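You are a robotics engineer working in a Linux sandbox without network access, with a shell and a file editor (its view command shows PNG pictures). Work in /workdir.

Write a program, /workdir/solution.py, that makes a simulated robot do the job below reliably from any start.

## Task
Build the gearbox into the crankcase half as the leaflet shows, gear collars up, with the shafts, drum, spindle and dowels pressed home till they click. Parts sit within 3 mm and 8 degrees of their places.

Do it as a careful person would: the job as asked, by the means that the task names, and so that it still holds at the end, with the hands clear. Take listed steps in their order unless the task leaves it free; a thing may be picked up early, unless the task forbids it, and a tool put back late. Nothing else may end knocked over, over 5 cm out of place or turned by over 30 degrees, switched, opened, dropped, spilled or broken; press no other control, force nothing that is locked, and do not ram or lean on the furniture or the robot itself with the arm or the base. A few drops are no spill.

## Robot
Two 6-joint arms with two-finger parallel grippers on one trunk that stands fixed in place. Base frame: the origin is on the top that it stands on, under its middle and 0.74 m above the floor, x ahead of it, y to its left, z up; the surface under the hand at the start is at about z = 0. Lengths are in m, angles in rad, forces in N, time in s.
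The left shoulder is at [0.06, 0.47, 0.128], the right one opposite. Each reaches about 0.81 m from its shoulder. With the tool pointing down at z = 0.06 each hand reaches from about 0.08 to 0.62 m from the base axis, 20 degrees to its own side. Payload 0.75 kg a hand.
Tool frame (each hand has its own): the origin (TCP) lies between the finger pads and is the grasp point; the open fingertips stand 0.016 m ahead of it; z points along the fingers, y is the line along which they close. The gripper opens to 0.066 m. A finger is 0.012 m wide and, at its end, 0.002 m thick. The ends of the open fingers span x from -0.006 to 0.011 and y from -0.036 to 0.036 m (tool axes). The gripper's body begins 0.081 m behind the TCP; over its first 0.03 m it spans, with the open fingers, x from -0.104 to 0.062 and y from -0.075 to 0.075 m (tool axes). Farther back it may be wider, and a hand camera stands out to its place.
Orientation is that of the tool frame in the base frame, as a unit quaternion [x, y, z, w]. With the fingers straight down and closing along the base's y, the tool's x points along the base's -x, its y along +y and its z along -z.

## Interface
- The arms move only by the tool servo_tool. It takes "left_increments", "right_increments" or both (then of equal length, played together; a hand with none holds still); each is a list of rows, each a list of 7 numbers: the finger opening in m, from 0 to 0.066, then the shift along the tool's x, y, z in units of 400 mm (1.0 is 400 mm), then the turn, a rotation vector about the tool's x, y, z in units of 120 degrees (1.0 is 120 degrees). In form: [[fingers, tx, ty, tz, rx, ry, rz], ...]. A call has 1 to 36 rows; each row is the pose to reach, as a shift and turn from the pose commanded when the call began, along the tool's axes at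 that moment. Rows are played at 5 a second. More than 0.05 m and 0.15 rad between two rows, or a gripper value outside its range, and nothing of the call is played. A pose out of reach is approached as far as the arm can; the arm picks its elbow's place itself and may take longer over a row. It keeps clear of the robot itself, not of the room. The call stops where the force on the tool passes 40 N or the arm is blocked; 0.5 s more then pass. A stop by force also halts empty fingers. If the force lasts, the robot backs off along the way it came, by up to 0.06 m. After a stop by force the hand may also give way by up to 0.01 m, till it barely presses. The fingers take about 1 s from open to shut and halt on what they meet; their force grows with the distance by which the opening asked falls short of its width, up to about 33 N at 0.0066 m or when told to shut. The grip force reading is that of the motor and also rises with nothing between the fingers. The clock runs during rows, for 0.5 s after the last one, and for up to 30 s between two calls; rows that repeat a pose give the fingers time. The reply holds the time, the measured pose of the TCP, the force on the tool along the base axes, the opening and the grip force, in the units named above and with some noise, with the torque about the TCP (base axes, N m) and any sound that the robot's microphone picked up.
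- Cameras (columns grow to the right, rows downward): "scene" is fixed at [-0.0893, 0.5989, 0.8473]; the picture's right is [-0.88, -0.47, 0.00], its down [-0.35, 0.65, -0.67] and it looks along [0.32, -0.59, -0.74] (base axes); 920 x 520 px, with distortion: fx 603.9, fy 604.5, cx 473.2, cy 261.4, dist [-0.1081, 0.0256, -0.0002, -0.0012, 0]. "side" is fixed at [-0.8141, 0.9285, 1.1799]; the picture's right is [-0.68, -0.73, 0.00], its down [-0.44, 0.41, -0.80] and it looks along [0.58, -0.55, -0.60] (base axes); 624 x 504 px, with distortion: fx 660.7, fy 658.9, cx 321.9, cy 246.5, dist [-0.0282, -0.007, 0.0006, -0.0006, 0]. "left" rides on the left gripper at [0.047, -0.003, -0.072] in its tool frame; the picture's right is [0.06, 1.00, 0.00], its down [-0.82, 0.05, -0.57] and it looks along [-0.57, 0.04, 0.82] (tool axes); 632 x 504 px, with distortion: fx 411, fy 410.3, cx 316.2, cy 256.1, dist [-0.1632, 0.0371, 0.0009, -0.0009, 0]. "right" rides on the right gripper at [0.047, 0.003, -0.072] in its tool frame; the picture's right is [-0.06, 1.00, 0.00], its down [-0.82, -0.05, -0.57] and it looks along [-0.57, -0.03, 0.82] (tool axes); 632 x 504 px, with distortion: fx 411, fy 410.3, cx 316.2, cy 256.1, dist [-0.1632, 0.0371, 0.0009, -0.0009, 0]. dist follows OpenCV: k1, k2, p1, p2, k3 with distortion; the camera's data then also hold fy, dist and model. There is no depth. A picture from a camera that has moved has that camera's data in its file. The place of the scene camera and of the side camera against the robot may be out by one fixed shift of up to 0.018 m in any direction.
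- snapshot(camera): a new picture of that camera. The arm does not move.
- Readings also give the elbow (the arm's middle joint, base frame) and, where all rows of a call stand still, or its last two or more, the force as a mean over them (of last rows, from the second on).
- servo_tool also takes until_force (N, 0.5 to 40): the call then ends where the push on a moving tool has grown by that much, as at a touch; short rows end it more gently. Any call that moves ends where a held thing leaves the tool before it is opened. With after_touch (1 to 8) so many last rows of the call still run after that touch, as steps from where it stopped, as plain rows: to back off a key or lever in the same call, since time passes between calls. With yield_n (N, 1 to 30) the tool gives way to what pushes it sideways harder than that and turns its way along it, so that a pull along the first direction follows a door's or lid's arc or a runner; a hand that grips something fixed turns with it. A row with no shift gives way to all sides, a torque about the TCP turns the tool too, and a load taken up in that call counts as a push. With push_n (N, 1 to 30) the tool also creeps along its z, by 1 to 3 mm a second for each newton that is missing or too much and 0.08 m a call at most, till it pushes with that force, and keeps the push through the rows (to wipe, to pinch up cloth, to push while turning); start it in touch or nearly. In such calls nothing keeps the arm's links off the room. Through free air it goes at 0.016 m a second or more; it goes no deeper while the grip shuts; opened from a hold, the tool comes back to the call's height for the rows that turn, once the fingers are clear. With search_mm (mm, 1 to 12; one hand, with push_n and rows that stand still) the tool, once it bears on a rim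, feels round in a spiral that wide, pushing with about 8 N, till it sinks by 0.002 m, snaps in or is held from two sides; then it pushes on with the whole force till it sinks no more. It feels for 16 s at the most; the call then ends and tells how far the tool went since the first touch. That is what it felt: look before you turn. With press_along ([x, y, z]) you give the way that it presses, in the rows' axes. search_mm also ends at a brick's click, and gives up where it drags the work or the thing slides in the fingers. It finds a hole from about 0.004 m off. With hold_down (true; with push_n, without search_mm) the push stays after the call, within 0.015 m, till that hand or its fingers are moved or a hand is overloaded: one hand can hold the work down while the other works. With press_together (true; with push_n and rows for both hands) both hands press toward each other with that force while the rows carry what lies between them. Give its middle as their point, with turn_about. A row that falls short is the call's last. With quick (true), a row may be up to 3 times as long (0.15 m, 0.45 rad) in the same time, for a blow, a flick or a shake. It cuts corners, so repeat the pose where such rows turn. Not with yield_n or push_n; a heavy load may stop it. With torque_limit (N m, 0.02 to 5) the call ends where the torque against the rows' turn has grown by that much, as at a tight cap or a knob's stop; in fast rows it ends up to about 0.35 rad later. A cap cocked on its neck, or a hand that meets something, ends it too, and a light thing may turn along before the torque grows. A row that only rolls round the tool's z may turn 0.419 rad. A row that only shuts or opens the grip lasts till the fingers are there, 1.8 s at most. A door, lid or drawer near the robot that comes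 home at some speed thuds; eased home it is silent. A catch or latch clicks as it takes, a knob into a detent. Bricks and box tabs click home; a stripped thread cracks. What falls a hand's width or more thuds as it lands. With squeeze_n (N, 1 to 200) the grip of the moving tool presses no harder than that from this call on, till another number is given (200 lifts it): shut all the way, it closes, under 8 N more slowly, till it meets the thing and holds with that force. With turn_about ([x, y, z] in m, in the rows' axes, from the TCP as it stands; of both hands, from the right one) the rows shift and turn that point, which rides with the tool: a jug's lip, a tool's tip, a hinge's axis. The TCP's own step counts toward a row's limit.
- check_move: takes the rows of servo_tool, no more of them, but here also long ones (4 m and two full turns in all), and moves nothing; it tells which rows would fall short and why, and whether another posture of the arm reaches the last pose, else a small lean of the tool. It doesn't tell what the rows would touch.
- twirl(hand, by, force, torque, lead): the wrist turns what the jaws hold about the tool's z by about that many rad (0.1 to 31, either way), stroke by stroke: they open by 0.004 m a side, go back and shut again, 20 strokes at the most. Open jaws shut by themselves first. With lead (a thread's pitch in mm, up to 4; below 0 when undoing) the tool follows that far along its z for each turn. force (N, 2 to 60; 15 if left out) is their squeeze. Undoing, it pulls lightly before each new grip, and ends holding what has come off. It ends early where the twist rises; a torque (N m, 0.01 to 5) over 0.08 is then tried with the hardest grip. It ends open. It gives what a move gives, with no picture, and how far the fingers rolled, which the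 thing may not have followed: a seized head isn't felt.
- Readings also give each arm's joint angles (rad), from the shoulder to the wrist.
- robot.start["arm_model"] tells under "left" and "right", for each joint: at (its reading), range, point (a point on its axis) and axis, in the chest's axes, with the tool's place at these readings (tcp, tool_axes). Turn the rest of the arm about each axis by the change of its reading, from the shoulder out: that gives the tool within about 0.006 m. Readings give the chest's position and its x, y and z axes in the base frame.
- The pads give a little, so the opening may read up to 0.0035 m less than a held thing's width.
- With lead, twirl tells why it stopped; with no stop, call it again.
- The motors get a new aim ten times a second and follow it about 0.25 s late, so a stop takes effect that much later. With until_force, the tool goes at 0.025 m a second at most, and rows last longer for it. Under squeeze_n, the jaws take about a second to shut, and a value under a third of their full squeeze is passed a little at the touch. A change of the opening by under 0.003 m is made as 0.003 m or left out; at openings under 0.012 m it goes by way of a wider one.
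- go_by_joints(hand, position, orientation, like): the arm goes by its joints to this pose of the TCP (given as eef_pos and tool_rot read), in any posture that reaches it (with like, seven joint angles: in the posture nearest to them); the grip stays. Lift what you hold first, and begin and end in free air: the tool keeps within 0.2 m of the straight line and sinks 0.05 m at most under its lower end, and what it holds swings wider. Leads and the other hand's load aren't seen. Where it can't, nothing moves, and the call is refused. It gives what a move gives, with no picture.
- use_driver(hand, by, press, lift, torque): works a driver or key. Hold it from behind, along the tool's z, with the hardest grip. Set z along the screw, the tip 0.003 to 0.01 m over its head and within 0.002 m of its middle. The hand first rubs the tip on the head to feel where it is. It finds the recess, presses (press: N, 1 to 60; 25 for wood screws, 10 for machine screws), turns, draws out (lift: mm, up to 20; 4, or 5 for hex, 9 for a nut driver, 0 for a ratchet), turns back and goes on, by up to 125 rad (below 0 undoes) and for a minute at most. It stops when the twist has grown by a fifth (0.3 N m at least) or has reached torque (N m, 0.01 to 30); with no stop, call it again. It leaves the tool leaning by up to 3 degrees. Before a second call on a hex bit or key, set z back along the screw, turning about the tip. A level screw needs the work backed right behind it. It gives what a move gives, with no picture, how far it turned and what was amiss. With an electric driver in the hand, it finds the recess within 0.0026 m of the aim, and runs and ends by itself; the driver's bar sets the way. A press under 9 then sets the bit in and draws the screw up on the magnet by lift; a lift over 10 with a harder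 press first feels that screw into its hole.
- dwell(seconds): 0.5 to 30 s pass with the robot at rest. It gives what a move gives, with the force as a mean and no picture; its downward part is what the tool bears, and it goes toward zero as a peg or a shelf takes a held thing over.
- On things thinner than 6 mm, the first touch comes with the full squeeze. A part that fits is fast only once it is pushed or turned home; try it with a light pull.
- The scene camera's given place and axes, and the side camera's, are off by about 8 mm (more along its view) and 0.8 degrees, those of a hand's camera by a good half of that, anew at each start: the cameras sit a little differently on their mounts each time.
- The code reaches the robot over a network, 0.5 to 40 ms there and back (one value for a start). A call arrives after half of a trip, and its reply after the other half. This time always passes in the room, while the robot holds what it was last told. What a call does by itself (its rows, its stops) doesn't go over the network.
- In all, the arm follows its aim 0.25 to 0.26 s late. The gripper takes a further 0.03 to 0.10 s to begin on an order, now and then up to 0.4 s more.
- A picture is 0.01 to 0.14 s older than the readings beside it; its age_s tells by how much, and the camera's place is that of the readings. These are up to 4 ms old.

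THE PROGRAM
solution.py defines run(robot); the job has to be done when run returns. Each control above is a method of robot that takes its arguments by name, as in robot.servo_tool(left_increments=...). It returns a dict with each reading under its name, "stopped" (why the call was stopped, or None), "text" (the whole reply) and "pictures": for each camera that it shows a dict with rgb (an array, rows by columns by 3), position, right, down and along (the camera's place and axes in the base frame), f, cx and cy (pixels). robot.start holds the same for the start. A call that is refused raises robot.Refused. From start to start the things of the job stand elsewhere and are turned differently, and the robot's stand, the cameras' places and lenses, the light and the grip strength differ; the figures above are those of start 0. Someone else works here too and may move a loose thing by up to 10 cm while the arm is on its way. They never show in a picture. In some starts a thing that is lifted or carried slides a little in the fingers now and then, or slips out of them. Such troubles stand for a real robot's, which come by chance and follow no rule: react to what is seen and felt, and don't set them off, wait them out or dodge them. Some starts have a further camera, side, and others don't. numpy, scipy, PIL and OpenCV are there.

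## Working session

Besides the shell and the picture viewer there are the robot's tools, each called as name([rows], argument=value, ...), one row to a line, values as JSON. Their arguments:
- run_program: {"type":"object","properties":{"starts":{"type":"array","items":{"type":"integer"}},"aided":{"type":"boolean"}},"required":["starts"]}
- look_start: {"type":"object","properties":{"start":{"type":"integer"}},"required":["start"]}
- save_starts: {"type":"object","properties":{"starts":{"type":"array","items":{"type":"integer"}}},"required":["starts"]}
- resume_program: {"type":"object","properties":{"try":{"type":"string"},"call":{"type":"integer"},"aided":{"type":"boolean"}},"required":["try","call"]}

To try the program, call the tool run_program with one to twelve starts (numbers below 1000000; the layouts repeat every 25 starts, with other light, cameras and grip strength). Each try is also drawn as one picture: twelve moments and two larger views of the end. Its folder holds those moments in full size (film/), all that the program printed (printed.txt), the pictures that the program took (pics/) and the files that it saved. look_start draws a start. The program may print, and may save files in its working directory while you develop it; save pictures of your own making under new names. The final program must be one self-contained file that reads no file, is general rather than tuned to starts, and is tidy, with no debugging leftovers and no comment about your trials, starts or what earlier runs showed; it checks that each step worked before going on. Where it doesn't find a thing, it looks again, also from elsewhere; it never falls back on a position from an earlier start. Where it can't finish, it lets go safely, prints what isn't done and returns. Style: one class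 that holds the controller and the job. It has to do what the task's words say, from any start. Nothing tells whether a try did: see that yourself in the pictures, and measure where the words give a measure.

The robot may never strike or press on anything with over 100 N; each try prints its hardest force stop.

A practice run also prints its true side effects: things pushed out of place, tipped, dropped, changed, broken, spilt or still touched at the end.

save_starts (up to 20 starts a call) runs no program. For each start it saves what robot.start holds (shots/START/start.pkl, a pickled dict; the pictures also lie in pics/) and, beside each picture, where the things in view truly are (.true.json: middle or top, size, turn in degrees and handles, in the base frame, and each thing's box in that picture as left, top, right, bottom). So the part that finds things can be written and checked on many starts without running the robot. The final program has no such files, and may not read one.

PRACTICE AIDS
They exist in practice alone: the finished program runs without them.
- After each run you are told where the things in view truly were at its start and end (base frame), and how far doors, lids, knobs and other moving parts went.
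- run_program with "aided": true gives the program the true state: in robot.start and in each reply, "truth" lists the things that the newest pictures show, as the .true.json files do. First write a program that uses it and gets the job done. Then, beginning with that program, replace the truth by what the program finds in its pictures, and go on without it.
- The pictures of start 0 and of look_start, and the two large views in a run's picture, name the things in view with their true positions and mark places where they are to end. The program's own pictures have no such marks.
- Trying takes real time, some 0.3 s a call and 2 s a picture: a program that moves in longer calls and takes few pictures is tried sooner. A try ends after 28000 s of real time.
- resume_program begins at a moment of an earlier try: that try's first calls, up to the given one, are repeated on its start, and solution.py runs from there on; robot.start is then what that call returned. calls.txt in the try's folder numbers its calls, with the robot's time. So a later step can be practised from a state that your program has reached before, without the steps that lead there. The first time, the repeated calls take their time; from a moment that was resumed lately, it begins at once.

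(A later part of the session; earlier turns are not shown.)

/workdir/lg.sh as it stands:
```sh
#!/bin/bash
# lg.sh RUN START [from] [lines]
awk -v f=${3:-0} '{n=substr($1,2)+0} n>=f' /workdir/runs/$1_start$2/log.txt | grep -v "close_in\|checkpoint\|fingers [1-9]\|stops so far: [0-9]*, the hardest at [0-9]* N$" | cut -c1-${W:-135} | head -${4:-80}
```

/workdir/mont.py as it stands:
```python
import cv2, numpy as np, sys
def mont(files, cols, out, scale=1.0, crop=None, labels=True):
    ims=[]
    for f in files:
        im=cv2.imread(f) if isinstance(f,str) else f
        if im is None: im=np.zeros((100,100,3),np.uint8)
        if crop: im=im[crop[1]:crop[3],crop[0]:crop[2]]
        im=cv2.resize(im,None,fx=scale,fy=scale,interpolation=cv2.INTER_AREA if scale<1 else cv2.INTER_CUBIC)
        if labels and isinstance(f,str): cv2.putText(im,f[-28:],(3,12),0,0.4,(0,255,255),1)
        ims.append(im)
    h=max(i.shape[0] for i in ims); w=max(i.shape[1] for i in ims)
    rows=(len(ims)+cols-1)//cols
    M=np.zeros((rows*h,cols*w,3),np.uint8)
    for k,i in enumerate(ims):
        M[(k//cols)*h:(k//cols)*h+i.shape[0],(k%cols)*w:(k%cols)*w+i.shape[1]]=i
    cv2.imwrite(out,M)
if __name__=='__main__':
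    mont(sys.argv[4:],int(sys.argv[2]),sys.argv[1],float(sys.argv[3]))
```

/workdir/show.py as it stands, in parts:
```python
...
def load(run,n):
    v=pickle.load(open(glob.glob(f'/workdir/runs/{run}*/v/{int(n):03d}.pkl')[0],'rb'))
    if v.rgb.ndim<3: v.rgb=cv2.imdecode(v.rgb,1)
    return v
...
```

```bash
cd /workdir; W=170 ./lg.sh 043 134 1014 140
```

```text
[1014 1380s] STAGE 16 oil strainer done
[1014 1385s] plan case dowel [ 209.2 -328.5    4.9] axis [-0.7  0.7  0. ] cost 10.9 right (136, 50) to [277.   73.6  44.9] 5s
[1016 1388s]    rest moved [-0.1  0.8 -0.2] rot [1.9 0.  1.6] tilt 90.0 found 0.53  
[1018 1389s]    rest moved [-0.7  0.   0. ] rot [-0.9 -0.  -0.7] tilt 90.0 found 0.54  
[1022 1391s]    fingers 0 -> 8.4 tool moved [-0.8  0.4 -0.6]
[1024 1392s]    held moved [-0.1 -0.3  0.8] rot [-0.1 -1.1  0. ] tilt 91.2 found 0.63  w 8.4
[1026 1396s]    held moved [0.1 0.2 0.9] rot [-0.   1.2 -0. ] tilt 1.7 found 0.54  w 8.4
[1028 1398s]    held moved [ 0.  -0.2  0.6] rot [-0.1 -0.1 -0.1] tilt 0.1 found 0.58  w 8.4
[1028 1400s]    drift [0.4 0.4 0.5] 0.79
[1036 1405s]    TAP from [ 0.5 -0.5  3.4] to [2.  1.9 2. ] q2 1.60
[1037 1406s]      lean 4 [ 1.9  1.6 -0.7] F [-2. -8.  6.]
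[1038 1407s]      lean 6 [ 2.   2.4 -0.6] F [-4. -9.  9.]
[1039 1408s]      lean 8 [ 2.7  3.6 -0.5] F [-1. -4. 12.]
[1043 1411s]    held moved [-0.  -0.2  0.5] rot [-0.1 -0.1 -0.1] tilt 0.6 found 0.58  w 8.4
[1045 1413s]    held moved [ 0.  -0.   0.4] rot [-0.1  0.2 -0.1] tilt 0.3 found 0.62  w 8.4
[1045 1415s]    drift [0.3 0.3 0.7] 0.81
[1052 1419s]    TAP from [-0.4 -0.5  2.8] to [1.9 1.  0.8] q2 1.63
[1053 1420s]      lean 4 [ 1.9  1.3 -0. ] F [-3. -8.  8.]
[1054 1421s]      lean 6 [2.  1.4 0. ] F [-2. -7. 11.]
[1055 1422s]      lean 8 [2.5 1.9 0.2] F [-3. -6. 13.]
[1059 1429s]    held moved [-0.4  0.5  0.5] rot [-0.1 -1.8 -0.1] tilt 91.8 found 0.64  w 8.4
[1063 1431s]    TAP from [-0.5  0.2  5.3] to [2.  0.7 0.8] q2 2.42
[1065 1433s]      lean 3 [2.  1.2 0.7] F [-3. -0.  6.]
[1065 1433s]    lower 2 to 4.2 got 5.5
[1069 1440s] plan case dowel [ 208.2 -327.9    4.7] axis [ 0.7 -0.7 -0. ] cost 10.3 right (134, 50) to [277.   73.6  44.9] 4s
[1071 1443s]    rest moved [-0.4  1.1 -0.3] rot [0.7 0.  0.6] tilt 90.0 found 0.50  
[1073 1444s]    rest moved [-0.4 -0.7  0. ] rot [-1.5  0.  -1.3] tilt 90.0 found 0.59  
[1077 1446s]    fingers 0 -> 8.4 tool moved [-0.4  0.9 -0.7]
[1079 1448s]    held moved [-0.2 -0.   0.9] rot [ 0.  -0.5  0.1] tilt 90.9 found 0.65  w 8.4
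[1081 1452s]    held moved [0.1 0.1 0.7] rot [0. 1. 0.] tilt 1.3 found 0.61  w 8.4
[1083 1454s]    held moved [-0.  -0.1  0.7] rot [0.1 0.2 0.1] tilt 0.2 found 0.64  w 8.4
[1083 1456s]    drift [0.4 0.4 0.6] 0.82
[1090 1460s]    TAP from [ 0.  -0.   3.5] to [1.1 2.8 2. ] q2 1.58
[1091 1461s]      lean 4 [ 0.9  4.  -0.2] F [-2. -5.  4.]
[1092 1462s]      lean 6 [ 1.1  4.6 -0.2] F [ -3. -10.   9.]
[1093 1463s]      lean 8 [ 1.2  5.  -0.2] F [-1. -3. 11.]
[1097 1466s]    held moved [-0.  -0.2  0.5] rot [-0.  -0.3 -0. ] tilt 0.4 found 0.61  w 8.4
[1099 1467s]    held moved [0.  0.1 0.3] rot [0.  0.3 0. ] tilt 0.7 found 0.62  w 8.4
[1099 1470s]    drift [0.2 0.4 0.4] 0.79
[1108 1475s]    TAP from [-0.7  1.1  4.3] to [0.8 2.5 0.5] q2 1.63
[1109 1476s]      lean 4 [1.6 3.3 0.6] F [-3. -8.  8.]
[1110 1477s]      lean 6 [2.  4.1 0.5] F [-3. -9. 12.]
[1111 1478s]      lean 8 [2.4 5.4 0.5] F [-3. -8. 12.]
[1115 1481s]    held moved [-0.4 -0.6  0.1] rot [-0.  -1.9 -0. ] tilt 1.7 found 0.60  w 8.4
[1115 1484s]    drift [0.2 0.4 0.7] 0.80
[1123 1488s]    TAP from [-0.5  0.5  3.7] to [2.  2.8 2.9] q2 1.62
[1124 1489s]      lean 4 [2.3 2.4 0.5] F [-2. -5.  6.]
[1125 1490s]      lean 6 [3.2 3.3 0.4] F [-1. -3. 10.]
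[1126 1491s]      lean 8 [3.4 3.7 0.4] F [-2. -4. 11.]
[1130 1498s]    held moved [-0.2  0.3 -1.3] rot [ 0.   0.6 -0. ] tilt 89.2 found 0.60  w 8.4
[1135 1501s]    TAP from [ 0.6 -0.3  3.7] to [0.9 0.2 0.9] q2 2.42
[1137 1502s]      lean 3 [0.6 0.8 1.1] F [-1. -1.  7.]
[1137 1502s]    lower 2 to 3.9 got 5.6
[1141 1510s] plan case dowel [ 207.5 -327.2    4.4] axis [ 0.7 -0.7 -0. ] cost 10.6 right (136, 50) to [277.   73.6  44.9] 6s
[1143 1512s]    rest moved [-0.5  3.3  0.1] rot [0.3 0.  0.3] tilt 90.0 found 0.52  
[1145 1513s]    rest moved [-0.3 -0.3  0.1] rot [-0.6  0.  -0.5] tilt 90.0 found 0.58  
[1153 1516s]    fingers 0 -> 8.4 tool moved [1.4 0.1 0.1]
[1155 1518s]    held moved [-0.  -0.3  0.3] rot [-0.1  0.2  0. ] tilt 90.1 found 0.65  w 8.4
[1157 1522s]    held moved [2.3 3.9 0.4] rot [ 0.  11.5  0. ] tilt 11.6 found 0.66  w 8.4
[1159 1524s]    held moved [ 1.1  1.9 -1. ] rot [-0.   5.5 -0. ] tilt 5.1 found 0.72  w 8.4
[1161 1525s]    held moved [0.3 0.8 0.1] rot [0.1 2.2 0. ] tilt 2.1 found 0.68  w 8.4
[1161 1527s]    drift [0.5 0.5 0.2] 0.73
[1167 1531s]    TAP from [-0.4 -0.2  3.2] to [-0.1  0.6 -0.2] q2 1.31
[1168 1532s]      lean 4 [-0.4 -0.1 -3. ] F [-3. -9.  6.]
[1169 1533s]      lean 6 [-0.2 -0.1 -3. ] F [-2. -7.  9.]
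[1170 1534s]      lean 8 [-0.   0.1 -3.2] F [-0.  0. 13.]
[1174 1537s]    held moved [-0.3 -0.5 -0.5] rot [ 0.1 -1.2  0. ] tilt 1.0 found 0.64  w 8.4
[1174 1538s]    drift [0.7 0.4 0.3] 0.71
[1182 1543s]    TAP from [ 0.5 -0.1  3.8] to [0.1 0.7 0.5] q2 1.24
[1183 1544s]      lean 4 [-0.6 -0.6 -4.2] F [ 1. -0.  5.]
[1185 1545s]      lean 6 [-0.4 -0.5 -4.3] F [-0. -3.  9.]
[1185 1545s]    lower 2 to 49.2 got 51.0
[1189 1549s]    drift [0.6 0.6 0. ] 0.69
[1189 1549s]    seat moved [-0.1  0.1 -0. ] rot [ 0.  -0.  -0.1] tilt 0.0 found 0.59  drop 5.8 -> up -0.0
[1192 1556s]    drift [-0.3  0.1 -0.2] 0.67
[1198 1559s]    TAP from [0.4 0.2 3.2] to [1.9 2.6 4. ] q2 1.24
[1199 1559s]      lean 4 [ 1.7  0.8 -3.4] F [-3. -6.  1.]
[1200 1560s]      lean 6 [  1.7  -0.7 -12.2] F [1. 2. 3.]
[1201 1561s]      lean 12 [  1.8  -0.8 -12.4] F [-1. -2. 17.]
[1202 1562s]      lean 17 [  1.8  -0.8 -12.4] F [-2. -4. 22.]
[1203 1562s]      lean 21 [  1.8  -0.9 -12.4] F [-0.  0. 27.]
[1204 1563s]      lean 25 [  1.8  -0.8 -12.3] F [-3. -7. 26.]
[1208 1567s]    drift [-0.2 -0.1 -0.1] 0.67
[1213 1570s]    TAP from [-0.1  0.1  4.4] to [-0.6 -0.2 -0.7] q2 1.27
[1214 1571s]      lean 6 [ -1.8  -3.5 -12.6] F [-0. -2.  3.]
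[1218 1575s]    drift [-0.3 -0.1 -0.5] 0.67
[1224 1578s]    TAP from [0.6 0.  4.3] to [-1.1 -1.1 -2.1] q2 1.28
[1225 1579s]      lean 6 [ -2.9  -5.  -12.8] F [-0. -1.  8.]
[1228 1596s] plan case dowel [277.   73.6  56.9] axis [-0. -0. -1.] cost 19.1 left (70, -60) to [200.  88.   5.] 15s
[1231 1605s]    drift [ 0.  -1.   1.8] 0.45
[1231 1605s]    rest moved [0. 0. 0.] rot [0. 0. 0.] tilt 180.0 found 0.20  MISSING
[1233 1607s]    rest moved [0. 0. 0.] rot [ 0. -0.  0.] tilt 180.0 found 0.18  MISSING
[1241 1610s]    fingers 0 -> 0.0 tool moved [ 0.1  0.2 -0.7]
[1243 1612s] FORGET case dowel
[1245 1613s] look_down 278.0 72.0 250 left missing ['case dowel']
[1247 1616s] look_down 378.0 44.0 250 left missing ['case dowel']
[1249 1619s] look_down 206.0 140.0 250 left missing ['case dowel']
[1252 1623s] look_down 270.0 -88.0 250 right missing ['case dowel']
[1255 1627s] look_down 264.0 452.0 250 left missing ['case dowel']
[1257 1631s] look_down 626.0 478.0 250 left missing ['case dowel']
[1259 1635s] look_down 30.0 334.0 250 left missing ['case dowel']
[1262 1639s] look_down 34.0 -338.0 250 right missing ['case dowel']
[1266 1644s] look_down 716.0 284.0 250 left missing ['case dowel']
[1271 1651s] look_down 718.0 -312.0 250 right missing ['case dowel']
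[1273 1654s] look_down 324.0 -34.0 250 right missing ['case dowel']
[1275 1657s] look_down 434.0 -30.0 250 right missing ['case dowel']
[1279 1664s] look_down 554.0 526.0 250 left missing ['case dowel']
[1281 1667s] look_down 290.0 532.0 250 left missing ['case dowel']
[1285 1673s] look_down 702.0 -222.0 250 right missing ['case dowel']
[1289 1679s] look_down 8.0 112.0 250 left missing ['case dowel']
[1292 1684s] look_down 522.0 -532.0 250 right missing ['case dowel']
[1295 1688s] look_down 278.0 72.0 290 left missing ['case dowel']
[1298 1693s] look_down 222.0 -48.0 290 right missing ['case dowel']
[1301 1698s] look_down 182.0 168.0 290 left missing ['case dowel']
[1301 1704s] plan case dowel [ 366.2 -153.6    4.9] axis [ 0.9  0.3 -0. ] cost 10.8 right (19, 50) to [277.   73.6  44.9] 5s
[1304 1709s]    rest moved [0. 0. 0.] rot [ 0. -0. -0.] tilt 90.0 found 0.03  MISSING
[1306 1711s] FORGET case dowel
[1308 1713s] look_down 366.0 -154.0 250 right missing ['case dowel']
[1310 1715s] look_down 462.0 -194.0 250 right missing ['case dowel']
[1312 1717s] look_down 468.0 -34.0 250 right missing ['case dowel']
[1314 1719s] look_down 526.0 -298.0 250 right missing ['case dowel']
[1316 1722s] look_down 148.0 -212.0 250 right missing ['case dowel']
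[1318 1725s] look_down 240.0 -452.0 250 right missing ['case dowel']
[1320 1728s] look_down 594.0 -400.0 250 right missing ['case dowel']
[1323 1732s] look_down 62.0 -294.0 250 right missing ['case dowel']
[1326 1736s] look_down 684.0 -256.0 250 right missing ['case dowel']
[1330 1742s] look_down 504.0 74.0 250 left missing ['case dowel']
[1333 1747s] look_down 140.0 -122.0 250 right missing ['case dowel']
[1336 1751s] look_down 60.0 214.0 250 left missing ['case dowel']
[1339 1757s] look_down 594.0 -500.0 250 right missing ['case dowel']
[1343 1763s] look_down 640.0 272.0 250 left missing ['case dowel']
[1347 1769s] look_down 32.0 -192.0 250 right missing ['case dowel']
[1350 1772s] look_down 386.0 404.0 250 left missing ['case dowel']
[1352 1775s] look_down 28.0 108.0 250 left missing ['case dowel']
[1354 1778s] look_down 232.0 450.0 250 left missing ['case dowel']
[1356 1781s] look_down 520.0 482.0 250 left missing ['case dowel']
[1359 1786s] look_down 126.0 304.0 250 left missing ['case dowel']
[1361 1789s] look_down 642.0 480.0 250 left missing ['case dowel']
[1364 1793s] look_down 128.0 -368.0 250 right missing ['case dowel']
[1367 1797s] look_down 726.0 -466.0 250 right missing ['case dowel']
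```

```bash
cd /workdir; cat show.py ov.py tmp/off.py; python show.py 043_start114 877 879; cp tmp/m.png tmp/m1.png;  python show.py 043_start116 994 998; cp tmp/m.png tmp/m2.png; python - <<'EOF'
import json,glob
for s in range(25):
    seen={}
    for f in glob.glob(f'/workdir/shots/{s}/pics/*.true.json')+glob.glob(f'/workdir/shots/{s}/*.true.json'):
        d=json.load(open(f))
        d=d if isinstance(d,list) else d.get('things',d)
        for t in d:
            if 'dowel' in t['name']: seen[tuple(round(1000*x) for x in t.get('centre',t.get('middle')))]=t.get('yaw')
    print(s,seen)
EOF
```

```text
"""Dev: montage of saved views. usage: show.py run n n n..."""
import sys,glob,pickle
from gearbox import *
from mont import mont
def load(run,n):
    v=pickle.load(open(glob.glob(f'/workdir/runs/{run}*/v/{int(n):03d}.pkl')[0],'rb'))
    if v.rgb.ndim<3: v.rgb=cv2.imdecode(v.rgb,1)
    return v
def bright(v): return (255*(v.rgb[...,::-1]/255.)**.75).astype(np.uint8).copy()
def overlay(v,shape,poses,size=320,scale=1.5,text=''):
    pts=[project(v,carry(T,visible_edges(v,shape,T,1.)[0])) for T in poses]
    allp=np.concatenate(pts); c=(allp.min(0)+allp.max(0))/2 if len(allp) else np.array([316,200.])
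    if len(allp): scale=min(4,size/(np.ptp(allp,axis=0).max()+30))
    M=np.array([[scale,0,size/2-c[0]*scale],[0,scale,size/2-c[1]*scale]]); im=cv2.warpAffine(bright(v),M,(size,size),flags=cv2.INTER_CUBIC)
    for p,col in zip(pts[::-1],((0,255,0),(0,0,255),(255,0,0))):
        for q in p*scale+M[:,2]: cv2.circle(im,tuple((q*16).round().astype(int)),8,col,-1,cv2.LINE_AA,4)
    cv2.putText(im,text,(3,14),0,.45,(0,255,255),1); return im
def prep(v): v.channels=colour_channels(v.rgb); return v
if __name__=='__main__':
    ims=[]
    for n in sys.argv[2:]:
        v=load(sys.argv[1],n); im=bright(v); cv2.putText(im,f'{n} {v.tag}',(3,14),0,.5,(0,255,255),1); ims.append(im)
    mont(ims,3,'/workdir/tmp/m.png')
"""Dev: overlays (red expected, green fitted). usage: ov.py run n n n..."""
from show import *
ims=[]
for n in sys.argv[2:]:
    v=prep(load(sys.argv[1],n)); ims.append(overlay(v,MODELS[v.name],[v.expect,v.fitted],400,text=f'{n} {v.tag} {v.name}'))
mont(ims,4,'/workdir/tmp/m.png')
import sys,pickle,glob,time; sys.path.insert(0,'/workdir')
from gearbox import *
import numpy as np; np.set_printoptions(precision=1,suppress=True,linewidth=170)
def hl(T):
    h=np.arctan2(-T[0,1],T[1,1]); return round(h/DEG),round(np.arctan2(T[0,2]*np.cos(h)+T[1,2]*np.sin(h),-T[2,2])/DEG)
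def offline(ck):
    k,n,st=pickle.load(open('/workdir/runs/'+ck,'rb')); b=GearboxBuilder.__new__(GearboxBuilder); b.__dict__.update(st)
    for p in b.parts: p.model=MODELS[p.name]; p.solids=p.model.solids
    return b
def surveyed(run):
    views,case,offsets,mount=pickle.load(open(f'/workdir/runs/{run}/survey.pkl','rb'))
    for v in views: v.channels=colour_channels(v.rgb)
    class R: start={'left_width':0.066,'right_width':0.066}
    b=GearboxBuilder(R); b.case,b.offsets,b.mount=case,offsets,mount; b.map_bench(views); return b,views
0 {}
1 {}
2 {}
3 {}
4 {}
5 {}
6 {}
7 {}
8 {}
9 {}
10 {}
11 {}
12 {}
13 {}
14 {}
15 {}
16 {}
17 {}
18 {}
19 {}
20 {}
21 {}
22 {}
23 {}
24 {}
```

View /workdir/tmp/m1.png

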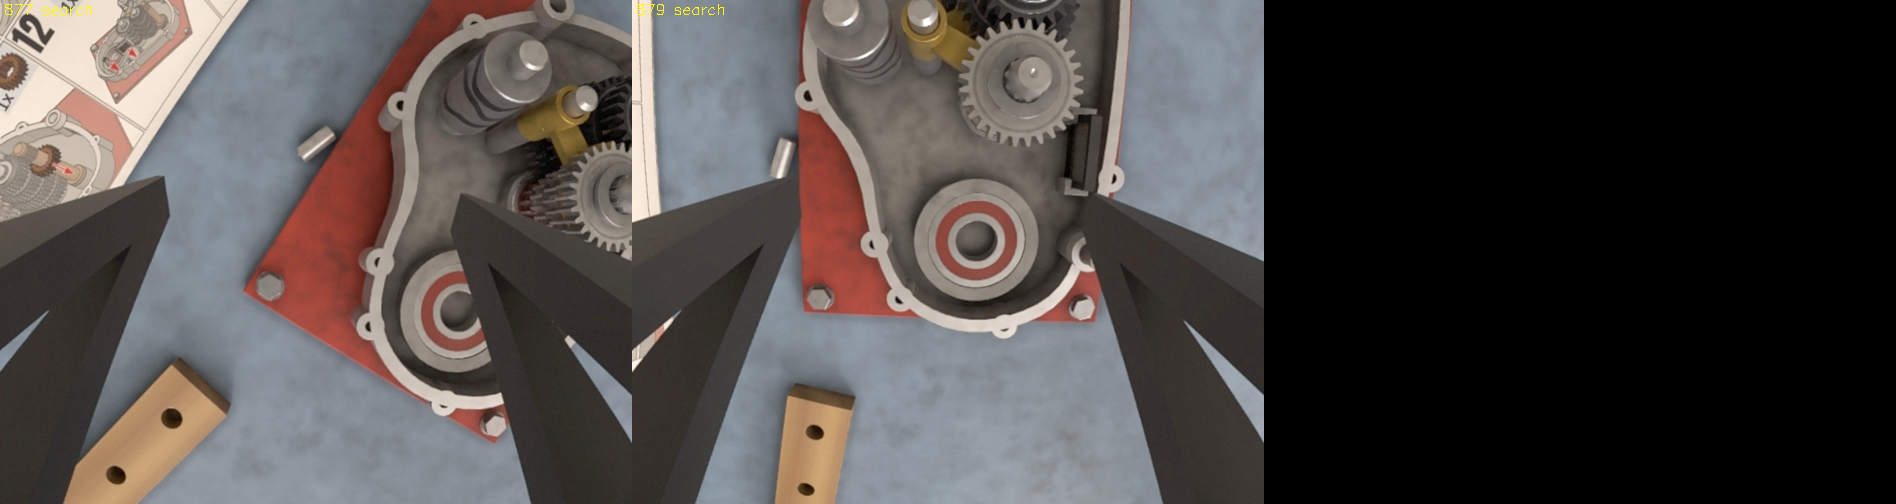

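View /workdir/tmp/m2.png

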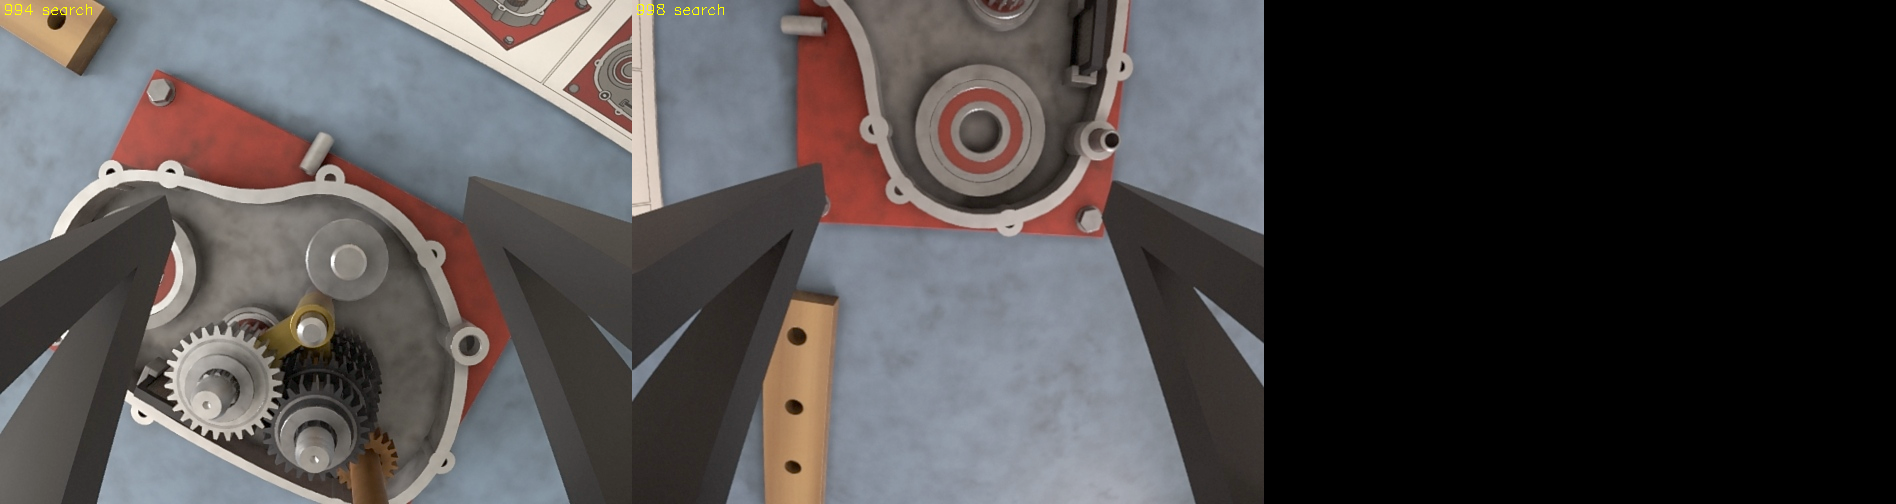

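```bash
cd /workdir; ls runs/043_start134/v | awk -F. '$1>1180 && $1<1300' | tr '\n' ' '; python show.py 043_start134 1189 1231 1233 1245 1249 1295; ls runs/*/survey.pkl | sed 's/runs\///; s/\/survey.pkl//' | tr '\n' ' '; W=170 ./lg.sh 043 134 690 200 | grep -n "plan kick sp" 
```

```text
1189.pkl 1231.pkl 1233.pkl 1245.pkl 1247.pkl 1249.pkl 1252.pkl 1255.pkl 1257.pkl 1259.pkl 1262.pkl 1266.pkl 1271.pkl 1273.pkl 1275.pkl 1279.pkl 1281.pkl 1285.pkl 1289.pkl 1292.pkl 1295.pkl 1298.pkl 022_start0 022_start13 022_start15 022_start22 022_start6 022_start7 023_start15 023_start3 023_start7 029_start32 029_start57 029_start7 029_start82 030_start32 030_start57 030_start7 030_start82 032_start0 032_start13 032_start15 032_start7 033_start1 033_start2 033_start3 033_start4 033_start5 033_start6 033_start8 033_start9 034_start2 034_start3 034_start5 034_start6 034_start8 034_start9 036_start2 036_start3 036_start4 036_start6 037_start2 037_start4 037_start6 037_start8 038_start2 038_start4 038_start6 038_start8 039_start10 039_start11 039_start12 039_start14 040_start100 040_start101 040_start102 040_start103 040_start104 040_start105 041_start106 041_start107 041_start108 041_start109 042_start106 042_start107 042_start108 042_start109 042_start113 042_start115 043_start110 043_start111 043_start112 043_start114 043_start116 043_start134 
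```

View /workdir/tmp/m.png

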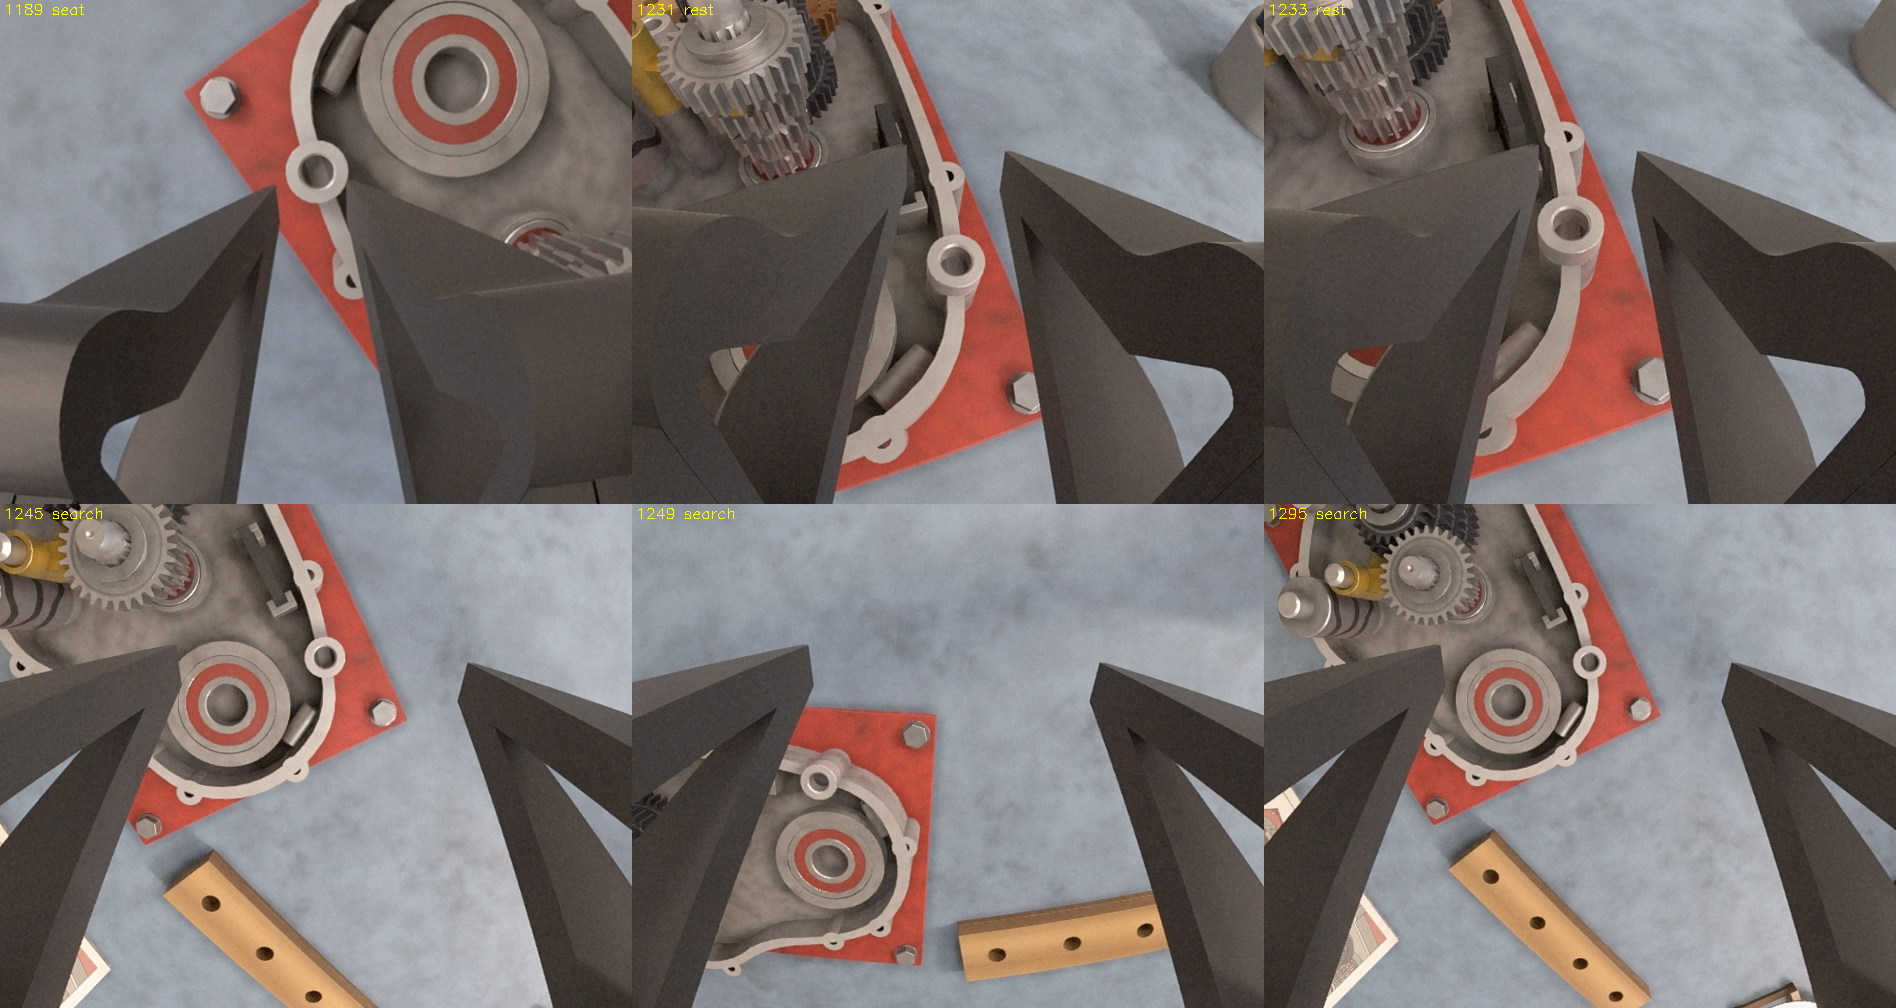

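```bash
cd /workdir; python ov.py 043_start134 1024 1028 1045 1115 1155 1157 1159 1161 1174 1189; W=170 ./lg.sh 043 134 500 400 | grep -A95 "plan kick sp" | grep -v "lean [47]"| head -75
```

```text
[689 926s] plan kick spindle [416.5 181.2  58. ] axis [0. 0. 1.] cost 5.1 left (20, 30) to [302.7 -76.3  28.4] 1s
[692 930s]    rest moved [-1.6  4.1 -0.5] rot [-0.  -0.  -0.1] tilt 0.0 found 0.77  
[694 932s]    rest moved [0.4 0.2 0.1] rot [-0.2  0.  -0.4] tilt 0.0 found 0.71  
[700 935s]    fingers 0 -> 13.9 tool moved [ 0.4 -0.7  0.3]
[702 937s]    held moved [-0.1 -0.2  0.9] rot [ 0.8 -0.5 -0.4] tilt 0.2 found 0.69  w 13.9
[704 942s]    held moved [ 0.   0.4 -0.2] rot [ 0.3  0.4 -0.1] tilt 1.1 found 0.68  w 13.9
[706 944s]    held moved [-0.4 -0.3  0.1] rot [ 0.1 -0.5 -0.1] tilt 0.7 found 0.60  w 13.9
[706 947s]    drift [ 0. -0.  0.] 0.24
[715 954s]    TAP from [-0.4  0.8  2.6] to [-1.   0.   0.4] q2 0.98
[718 957s]      lean 10 [-1.  -0.1  0.4] F [ 4. -6. 15.]
[722 960s]    held moved [0.5 0.3 0.1] rot [-0.2  0.4  0.1] tilt 0.7 found 0.65  w 13.9
[722 963s]    drift [ 2.5 -8.1  2.8] 0.30
[729 968s]    TAP from [-0.3 -0.4  4.7] to [ 0.1  0.7 -2.7] q2 0.88
[732 971s]      lean 10 [-0.1 -0.2 -2.9] F [-2.  3. 15.]
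[736 974s]    held moved [0.3 0.8 0.2] rot [ 0.1  1.  -0.1] tilt 1.2 found 0.56  w 13.9
[736 977s]    drift [ 3.4 -4.6  3.8] 0.25
[740 980s]    TAP from [0.5 0.3 3.3] to [-0.6 -1.   0. ] q2 0.94
[743 983s]      lean 10 [-1.8  0.5 -3.9] F [-3.  7. 11.]
[747 986s]    held moved [ 1.   0.4 -0.1] rot [-0.6  1.6  0.4] tilt 1.9 found 0.62  w 13.9
[749 987s]    held moved [-0.   0.   0.1] rot [ 0.  -0.4 -0. ] tilt 0.3 found 0.56  w 13.9
[749 990s]    drift [ 3.5 -5.3  2.9] 0.28
[753 994s]    TAP from [ 0.6 -0.2  4. ] to [ 1.7 -1.8  4.2] q2 0.91
[756 997s]      lean 10 [ 1.7 -0.1 -2.8] F [ 0.  1. 13.]
[760 1001s]    held moved [ 0.2  0.8 -0.1] rot [ 0.2  1.3 -0.1] tilt 1.0 found 0.60  w 13.9
[760 1003s]    drift [ 3.7 -4.8  2.6] 0.31
[767 1008s]    TAP from [0.6 0.2 4.2] to [ 0.7 -2.5  3.4] q2 0.94
[770 1012s]      lean 10 [ 0.   0.2 -2.5] F [-4.  8. 12.]
[774 1015s]    held moved [0.  0.4 0.1] rot [ 0.1  0.3 -0.1] tilt 0.5 found 0.66  w 13.9
[774 1018s]    drift [-2.7 -4.7  3.2] 0.26
[783 1024s]    TAP from [ 0.1 -1.1  3.7] to [ 0.7 -1.2  2.2] q2 0.99
[786 1027s]      lean 10 [ 0.3 -0.7 -3.2] F [-1.  2. 13.]
[790 1030s]    held moved [0.1 0.6 0.2] rot [ 0.2  0.1 -0.1] tilt 0.2 found 0.64  w 13.9
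[792 1032s]    held moved [-0.  -0.1 -0. ] rot [-0.  0. -0.] tilt 0.1 found 0.59  w 13.9
[792 1035s]    drift [ 3.7 -4.6  1.9] 0.30
[799 1041s]    TAP from [ 0.  -0.3  4.4] to [ 0.4 -0.9  0.3] q2 0.93
[802 1044s]      lean 10 [-0.2 -1.2 -1.6] F [-2.  4. 16.]
[806 1047s]    held moved [0.8 0.9 0.2] rot [-0.2  0.6  0.1] tilt 1.0 found 0.63  w 13.9
[808 1048s]    held moved [ 0.1  0.1 -0.1] rot [-0.1  0.8  0. ] tilt 0.9 found 0.60  w 13.9
[808 1052s]    drift [-2.6 -3.   3.4] 0.32
[813 1057s]    TAP from [-0.4 -0.1  2.8] to [-0.5 -0.4 -0. ] q2 1.03
[816 1060s]      lean 10 [-1.4  0.1 -3.4] F [ 0. -0. 12.]
[820 1063s]    held moved [0.3 0.2 0.1] rot [-0.1  0.3  0.1] tilt 0.3 found 0.60  w 13.9
[820 1068s]    drift [-2.6 -3.7  2.3] 0.30
[826 1072s]    TAP from [0.1 0.  3.1] to [ 1.2 -1.5  1.8] q2 1.02
[829 1075s]      lean 10 [ 2.6 -0.6 -2.1] F [ 1.  0. 14.]
[833 1079s]    held moved [-0.2 -0.1  0. ] rot [ 0.1 -0.  -0.1] tilt 0.4 found 0.67  w 13.9
[835 1081s]    held moved [0.  0.1 0. ] rot [ 0.  -0.1 -0. ] tilt 0.4 found 0.59  w 13.9
[835 1086s]    drift [-1.8 -3.8  1.8] 0.29
[841 1091s]    TAP from [0.1 0.2 4.6] to [ 0.   0.2 -1.9] q2 1.04
[843 1093s]    lower 1 to 30.2 got 29.5
[845 1095s]      lean 6 [  1.1   0.2 -12.7] F [ 2. -2. 11.]
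[846 1096s]    <servo_tool> None | heard: snap
[846 1096s]      lean 12 [  1.5  -1.4 -13.7] F [-2.  2. 16.]
[850 1099s] STAGE 13 kick spindle done
[850 1170s] plan shift drum [516.7   1.4  14.9] axis [ 0.  1. -0.] cost 16.9 left (-2, 35) to [161.2  20.   15. ] 71s
[852 1185s]    rest moved [-1.1  0.6  0.9] rot [0.1 0.  0.1] tilt 90.0 found 0.57  
[854 1187s]    rest moved [ 0.1 -0.1 -0.1] rot [0.1 0.  0.2] tilt 90.0 found 0.62  
[863 1192s]    fingers 0 -> 55.5 tool moved [-0.4  0.4  0.1]
[865 1194s]    held moved [0.1 0.6 0.4] rot [ 0.   0.4 -0.6] tilt 88.4 found 0.64  w 55.5
[868 1202s]    held moved [-0.   0.   0.1] rot [-0.1  0.  -0.2] tilt 90.2 found 0.79  w 55.5
[875 1208s]    TAP from [ 0.2 -0.6  3. ] to [ 1.4 -1.7  1.1] q2 1.08
[876 1208s]    lower 1 to 14.5 got 15.0
[880 1230s] plan shift drum [160. -20.  15.] axis [-0. -1. -0.] cost 8.7 right (88, 36) to [389.6 -18.8  28.4] 19s
[884 1241s]    rest moved [ 0.1  0.5 -2.7] rot [ 0.2 -0.1  0.3] tilt 90.0 found 0.65  
[886 1242s]    rest moved [0.9 0.3 1.4] rot [ 0.  -0.   0.1] tilt 90.0 found 0.66  
[895 1247s]    fingers 0 -> 29.1 tool moved [ 0.3 -0.1  0.6]
[897 1249s]    held moved [-0.2 -1.1  1.6] rot [-0.1 -1.1 -0. ] tilt 89.2 found 0.78  w 29.1
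[900 1256s]    held moved [-0.2 -0.2  0.2] rot [0.1 0.2 0.1] tilt 0.7 found 0.73  w 29.1
[902 1258s]    held moved [-0.  0.  0.] rot [-0.   0.1 -0. ] tilt 0.3 found 0.75  w 29.1
[902 1259s]    drift [-0.6  0.7  1.7] 0.56
[905 1262s]    TAP from [-0.   0.6  4.6] to [2.  1.7 1.5] q2 1.02
[908 1265s]      lean 10 [ 3.4  1.4 -0.4] F [-1. -1. 13.]
[912 1269s]    held moved [ 0.  -0.  -0.1] rot [ 0.  -0.1 -0. ] tilt 0.2 found 0.74  w 29.1
[912 1270s]    drift [-0.6  0.9  1.2] 0.56
[916 1274s]    TAP from [ 0.1 -0.4  4.6] to [1.3 0.9 0.5] q2 1.10
```

View /workdir/tmp/m.png

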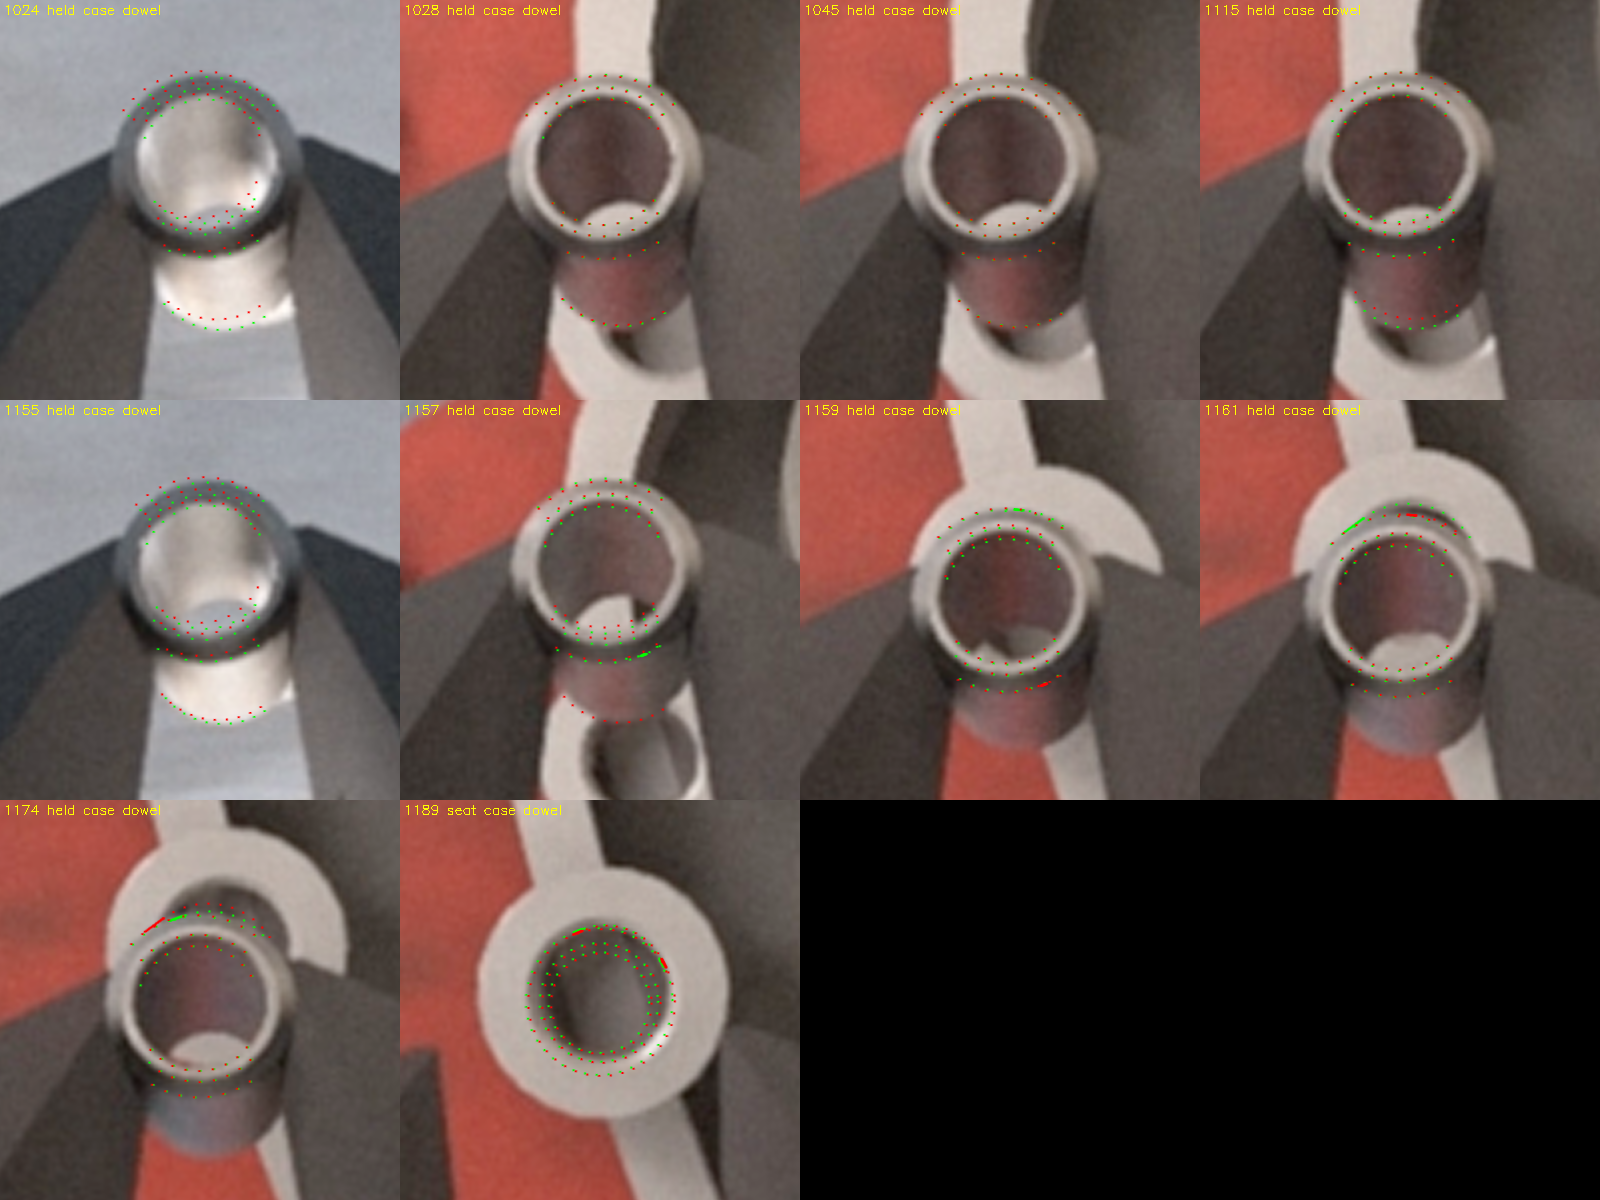

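```bash
cd /workdir; cat tmp/t8.py; cat tmp/t10.py; python show.py 043_start134 706 722 835
```

```text
from tmp.off import *
from show import load,prep,overlay,mont
import gearbox,re,os
run=sys.argv[1]; ims=[]
L=[]; _fit=gearbox.fit_part
def spy(views,shape,pose,fr): L.append((views,shape,pose)); return _fit(views,shape,pose,fr)
gearbox.fit_part=spy
k=None; last=None; seen=set()
for l in open(f'runs/{run}/log.txt'):
    m=re.search(r'checkpoint (\d+)',l)
    if m: k=int(m.group(1)); b=offline(f'{run}/ck{k:02d}.pkl'); cnt=0
    if 'plan ' in l: cnt=0
    if 'drift' in l:
        n=int(l[1:].split()[0]); f=f'runs/{run}/v/{n:03d}.pkl'
        if not os.path.exists(f) or cnt>=1: continue
        v=prep(load(run,n))
        if v.tag!='held': continue
        cnt+=1
        p=b.parts[k]; p.grip=inverse(v.fitted)@v.tool; b.held=p; place=carry(b.case,p.stage.seat[:3,3]*[1,1,0]+Z*p.stage.entry)
        d=b.drift(v,place); views,shape,pose=L[-1]; out=[]
        for sh,tu in (((1.5,1.5,1),(.25,.25,.2)),((4,4,3),(.3,.3,.3))):
            q,found=_fit(views,shape,pose,freedoms(pose,shift(*place),sh,tu)); out+=[carry(q@inverse(pose),place)-place,twist_of(q@inverse(pose))[3:]/DEG,'%.2f |'%found]
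        print(k,n,v.hand[0],hl(v.tool),*out,flush=True)
        if n in (1049,): ims.append(overlay(views[0],shape,[pose,q],900))
if ims: mont(ims,2,'tmp/m.png')
# replay refit_held on saved views: compare with the logged fit
from tmp.off import *
from show import load,prep,overlay,mont
import os
b=GearboxBuilder.__new__(GearboxBuilder); ims=[]
kinds=sys.argv[1].split(',')
for run in sys.argv[2:]:
  last=None
  for f in sorted(glob.glob(f'runs/{run}/v/*.pkl'),key=lambda f:int(os.path.basename(f)[:-4])):
    v=pickle.load(open(f,'rb'))
    if v.tag=='rest': last=None
    if v.tag!='held' or MODELS[v.name].kind not in kinds: continue
    v=prep(load(run,v.n))
    if last is None: p=Record(model=MODELS[v.name],grip=inverse(v.expect)@v.tool,clarity=0.7); cnt=0
    last=v; cnt+=1
    if cnt>5: continue
    g=p.grip; t=time.time(); b.refit_held(v,p); T=v.tool@inverse(p.grip)
    print(run[-3:],v.n,v.name[:9],'step',inverse(p.grip)[:3,3]-inverse(g)[:3,3],'vs old',carry(inverse(v.tool),T[:3,3])-carry(inverse(v.tool),v.fitted[:3,3]),'found %.2f %.1fs'%(p.clarity,time.time()-t),flush=True)
```

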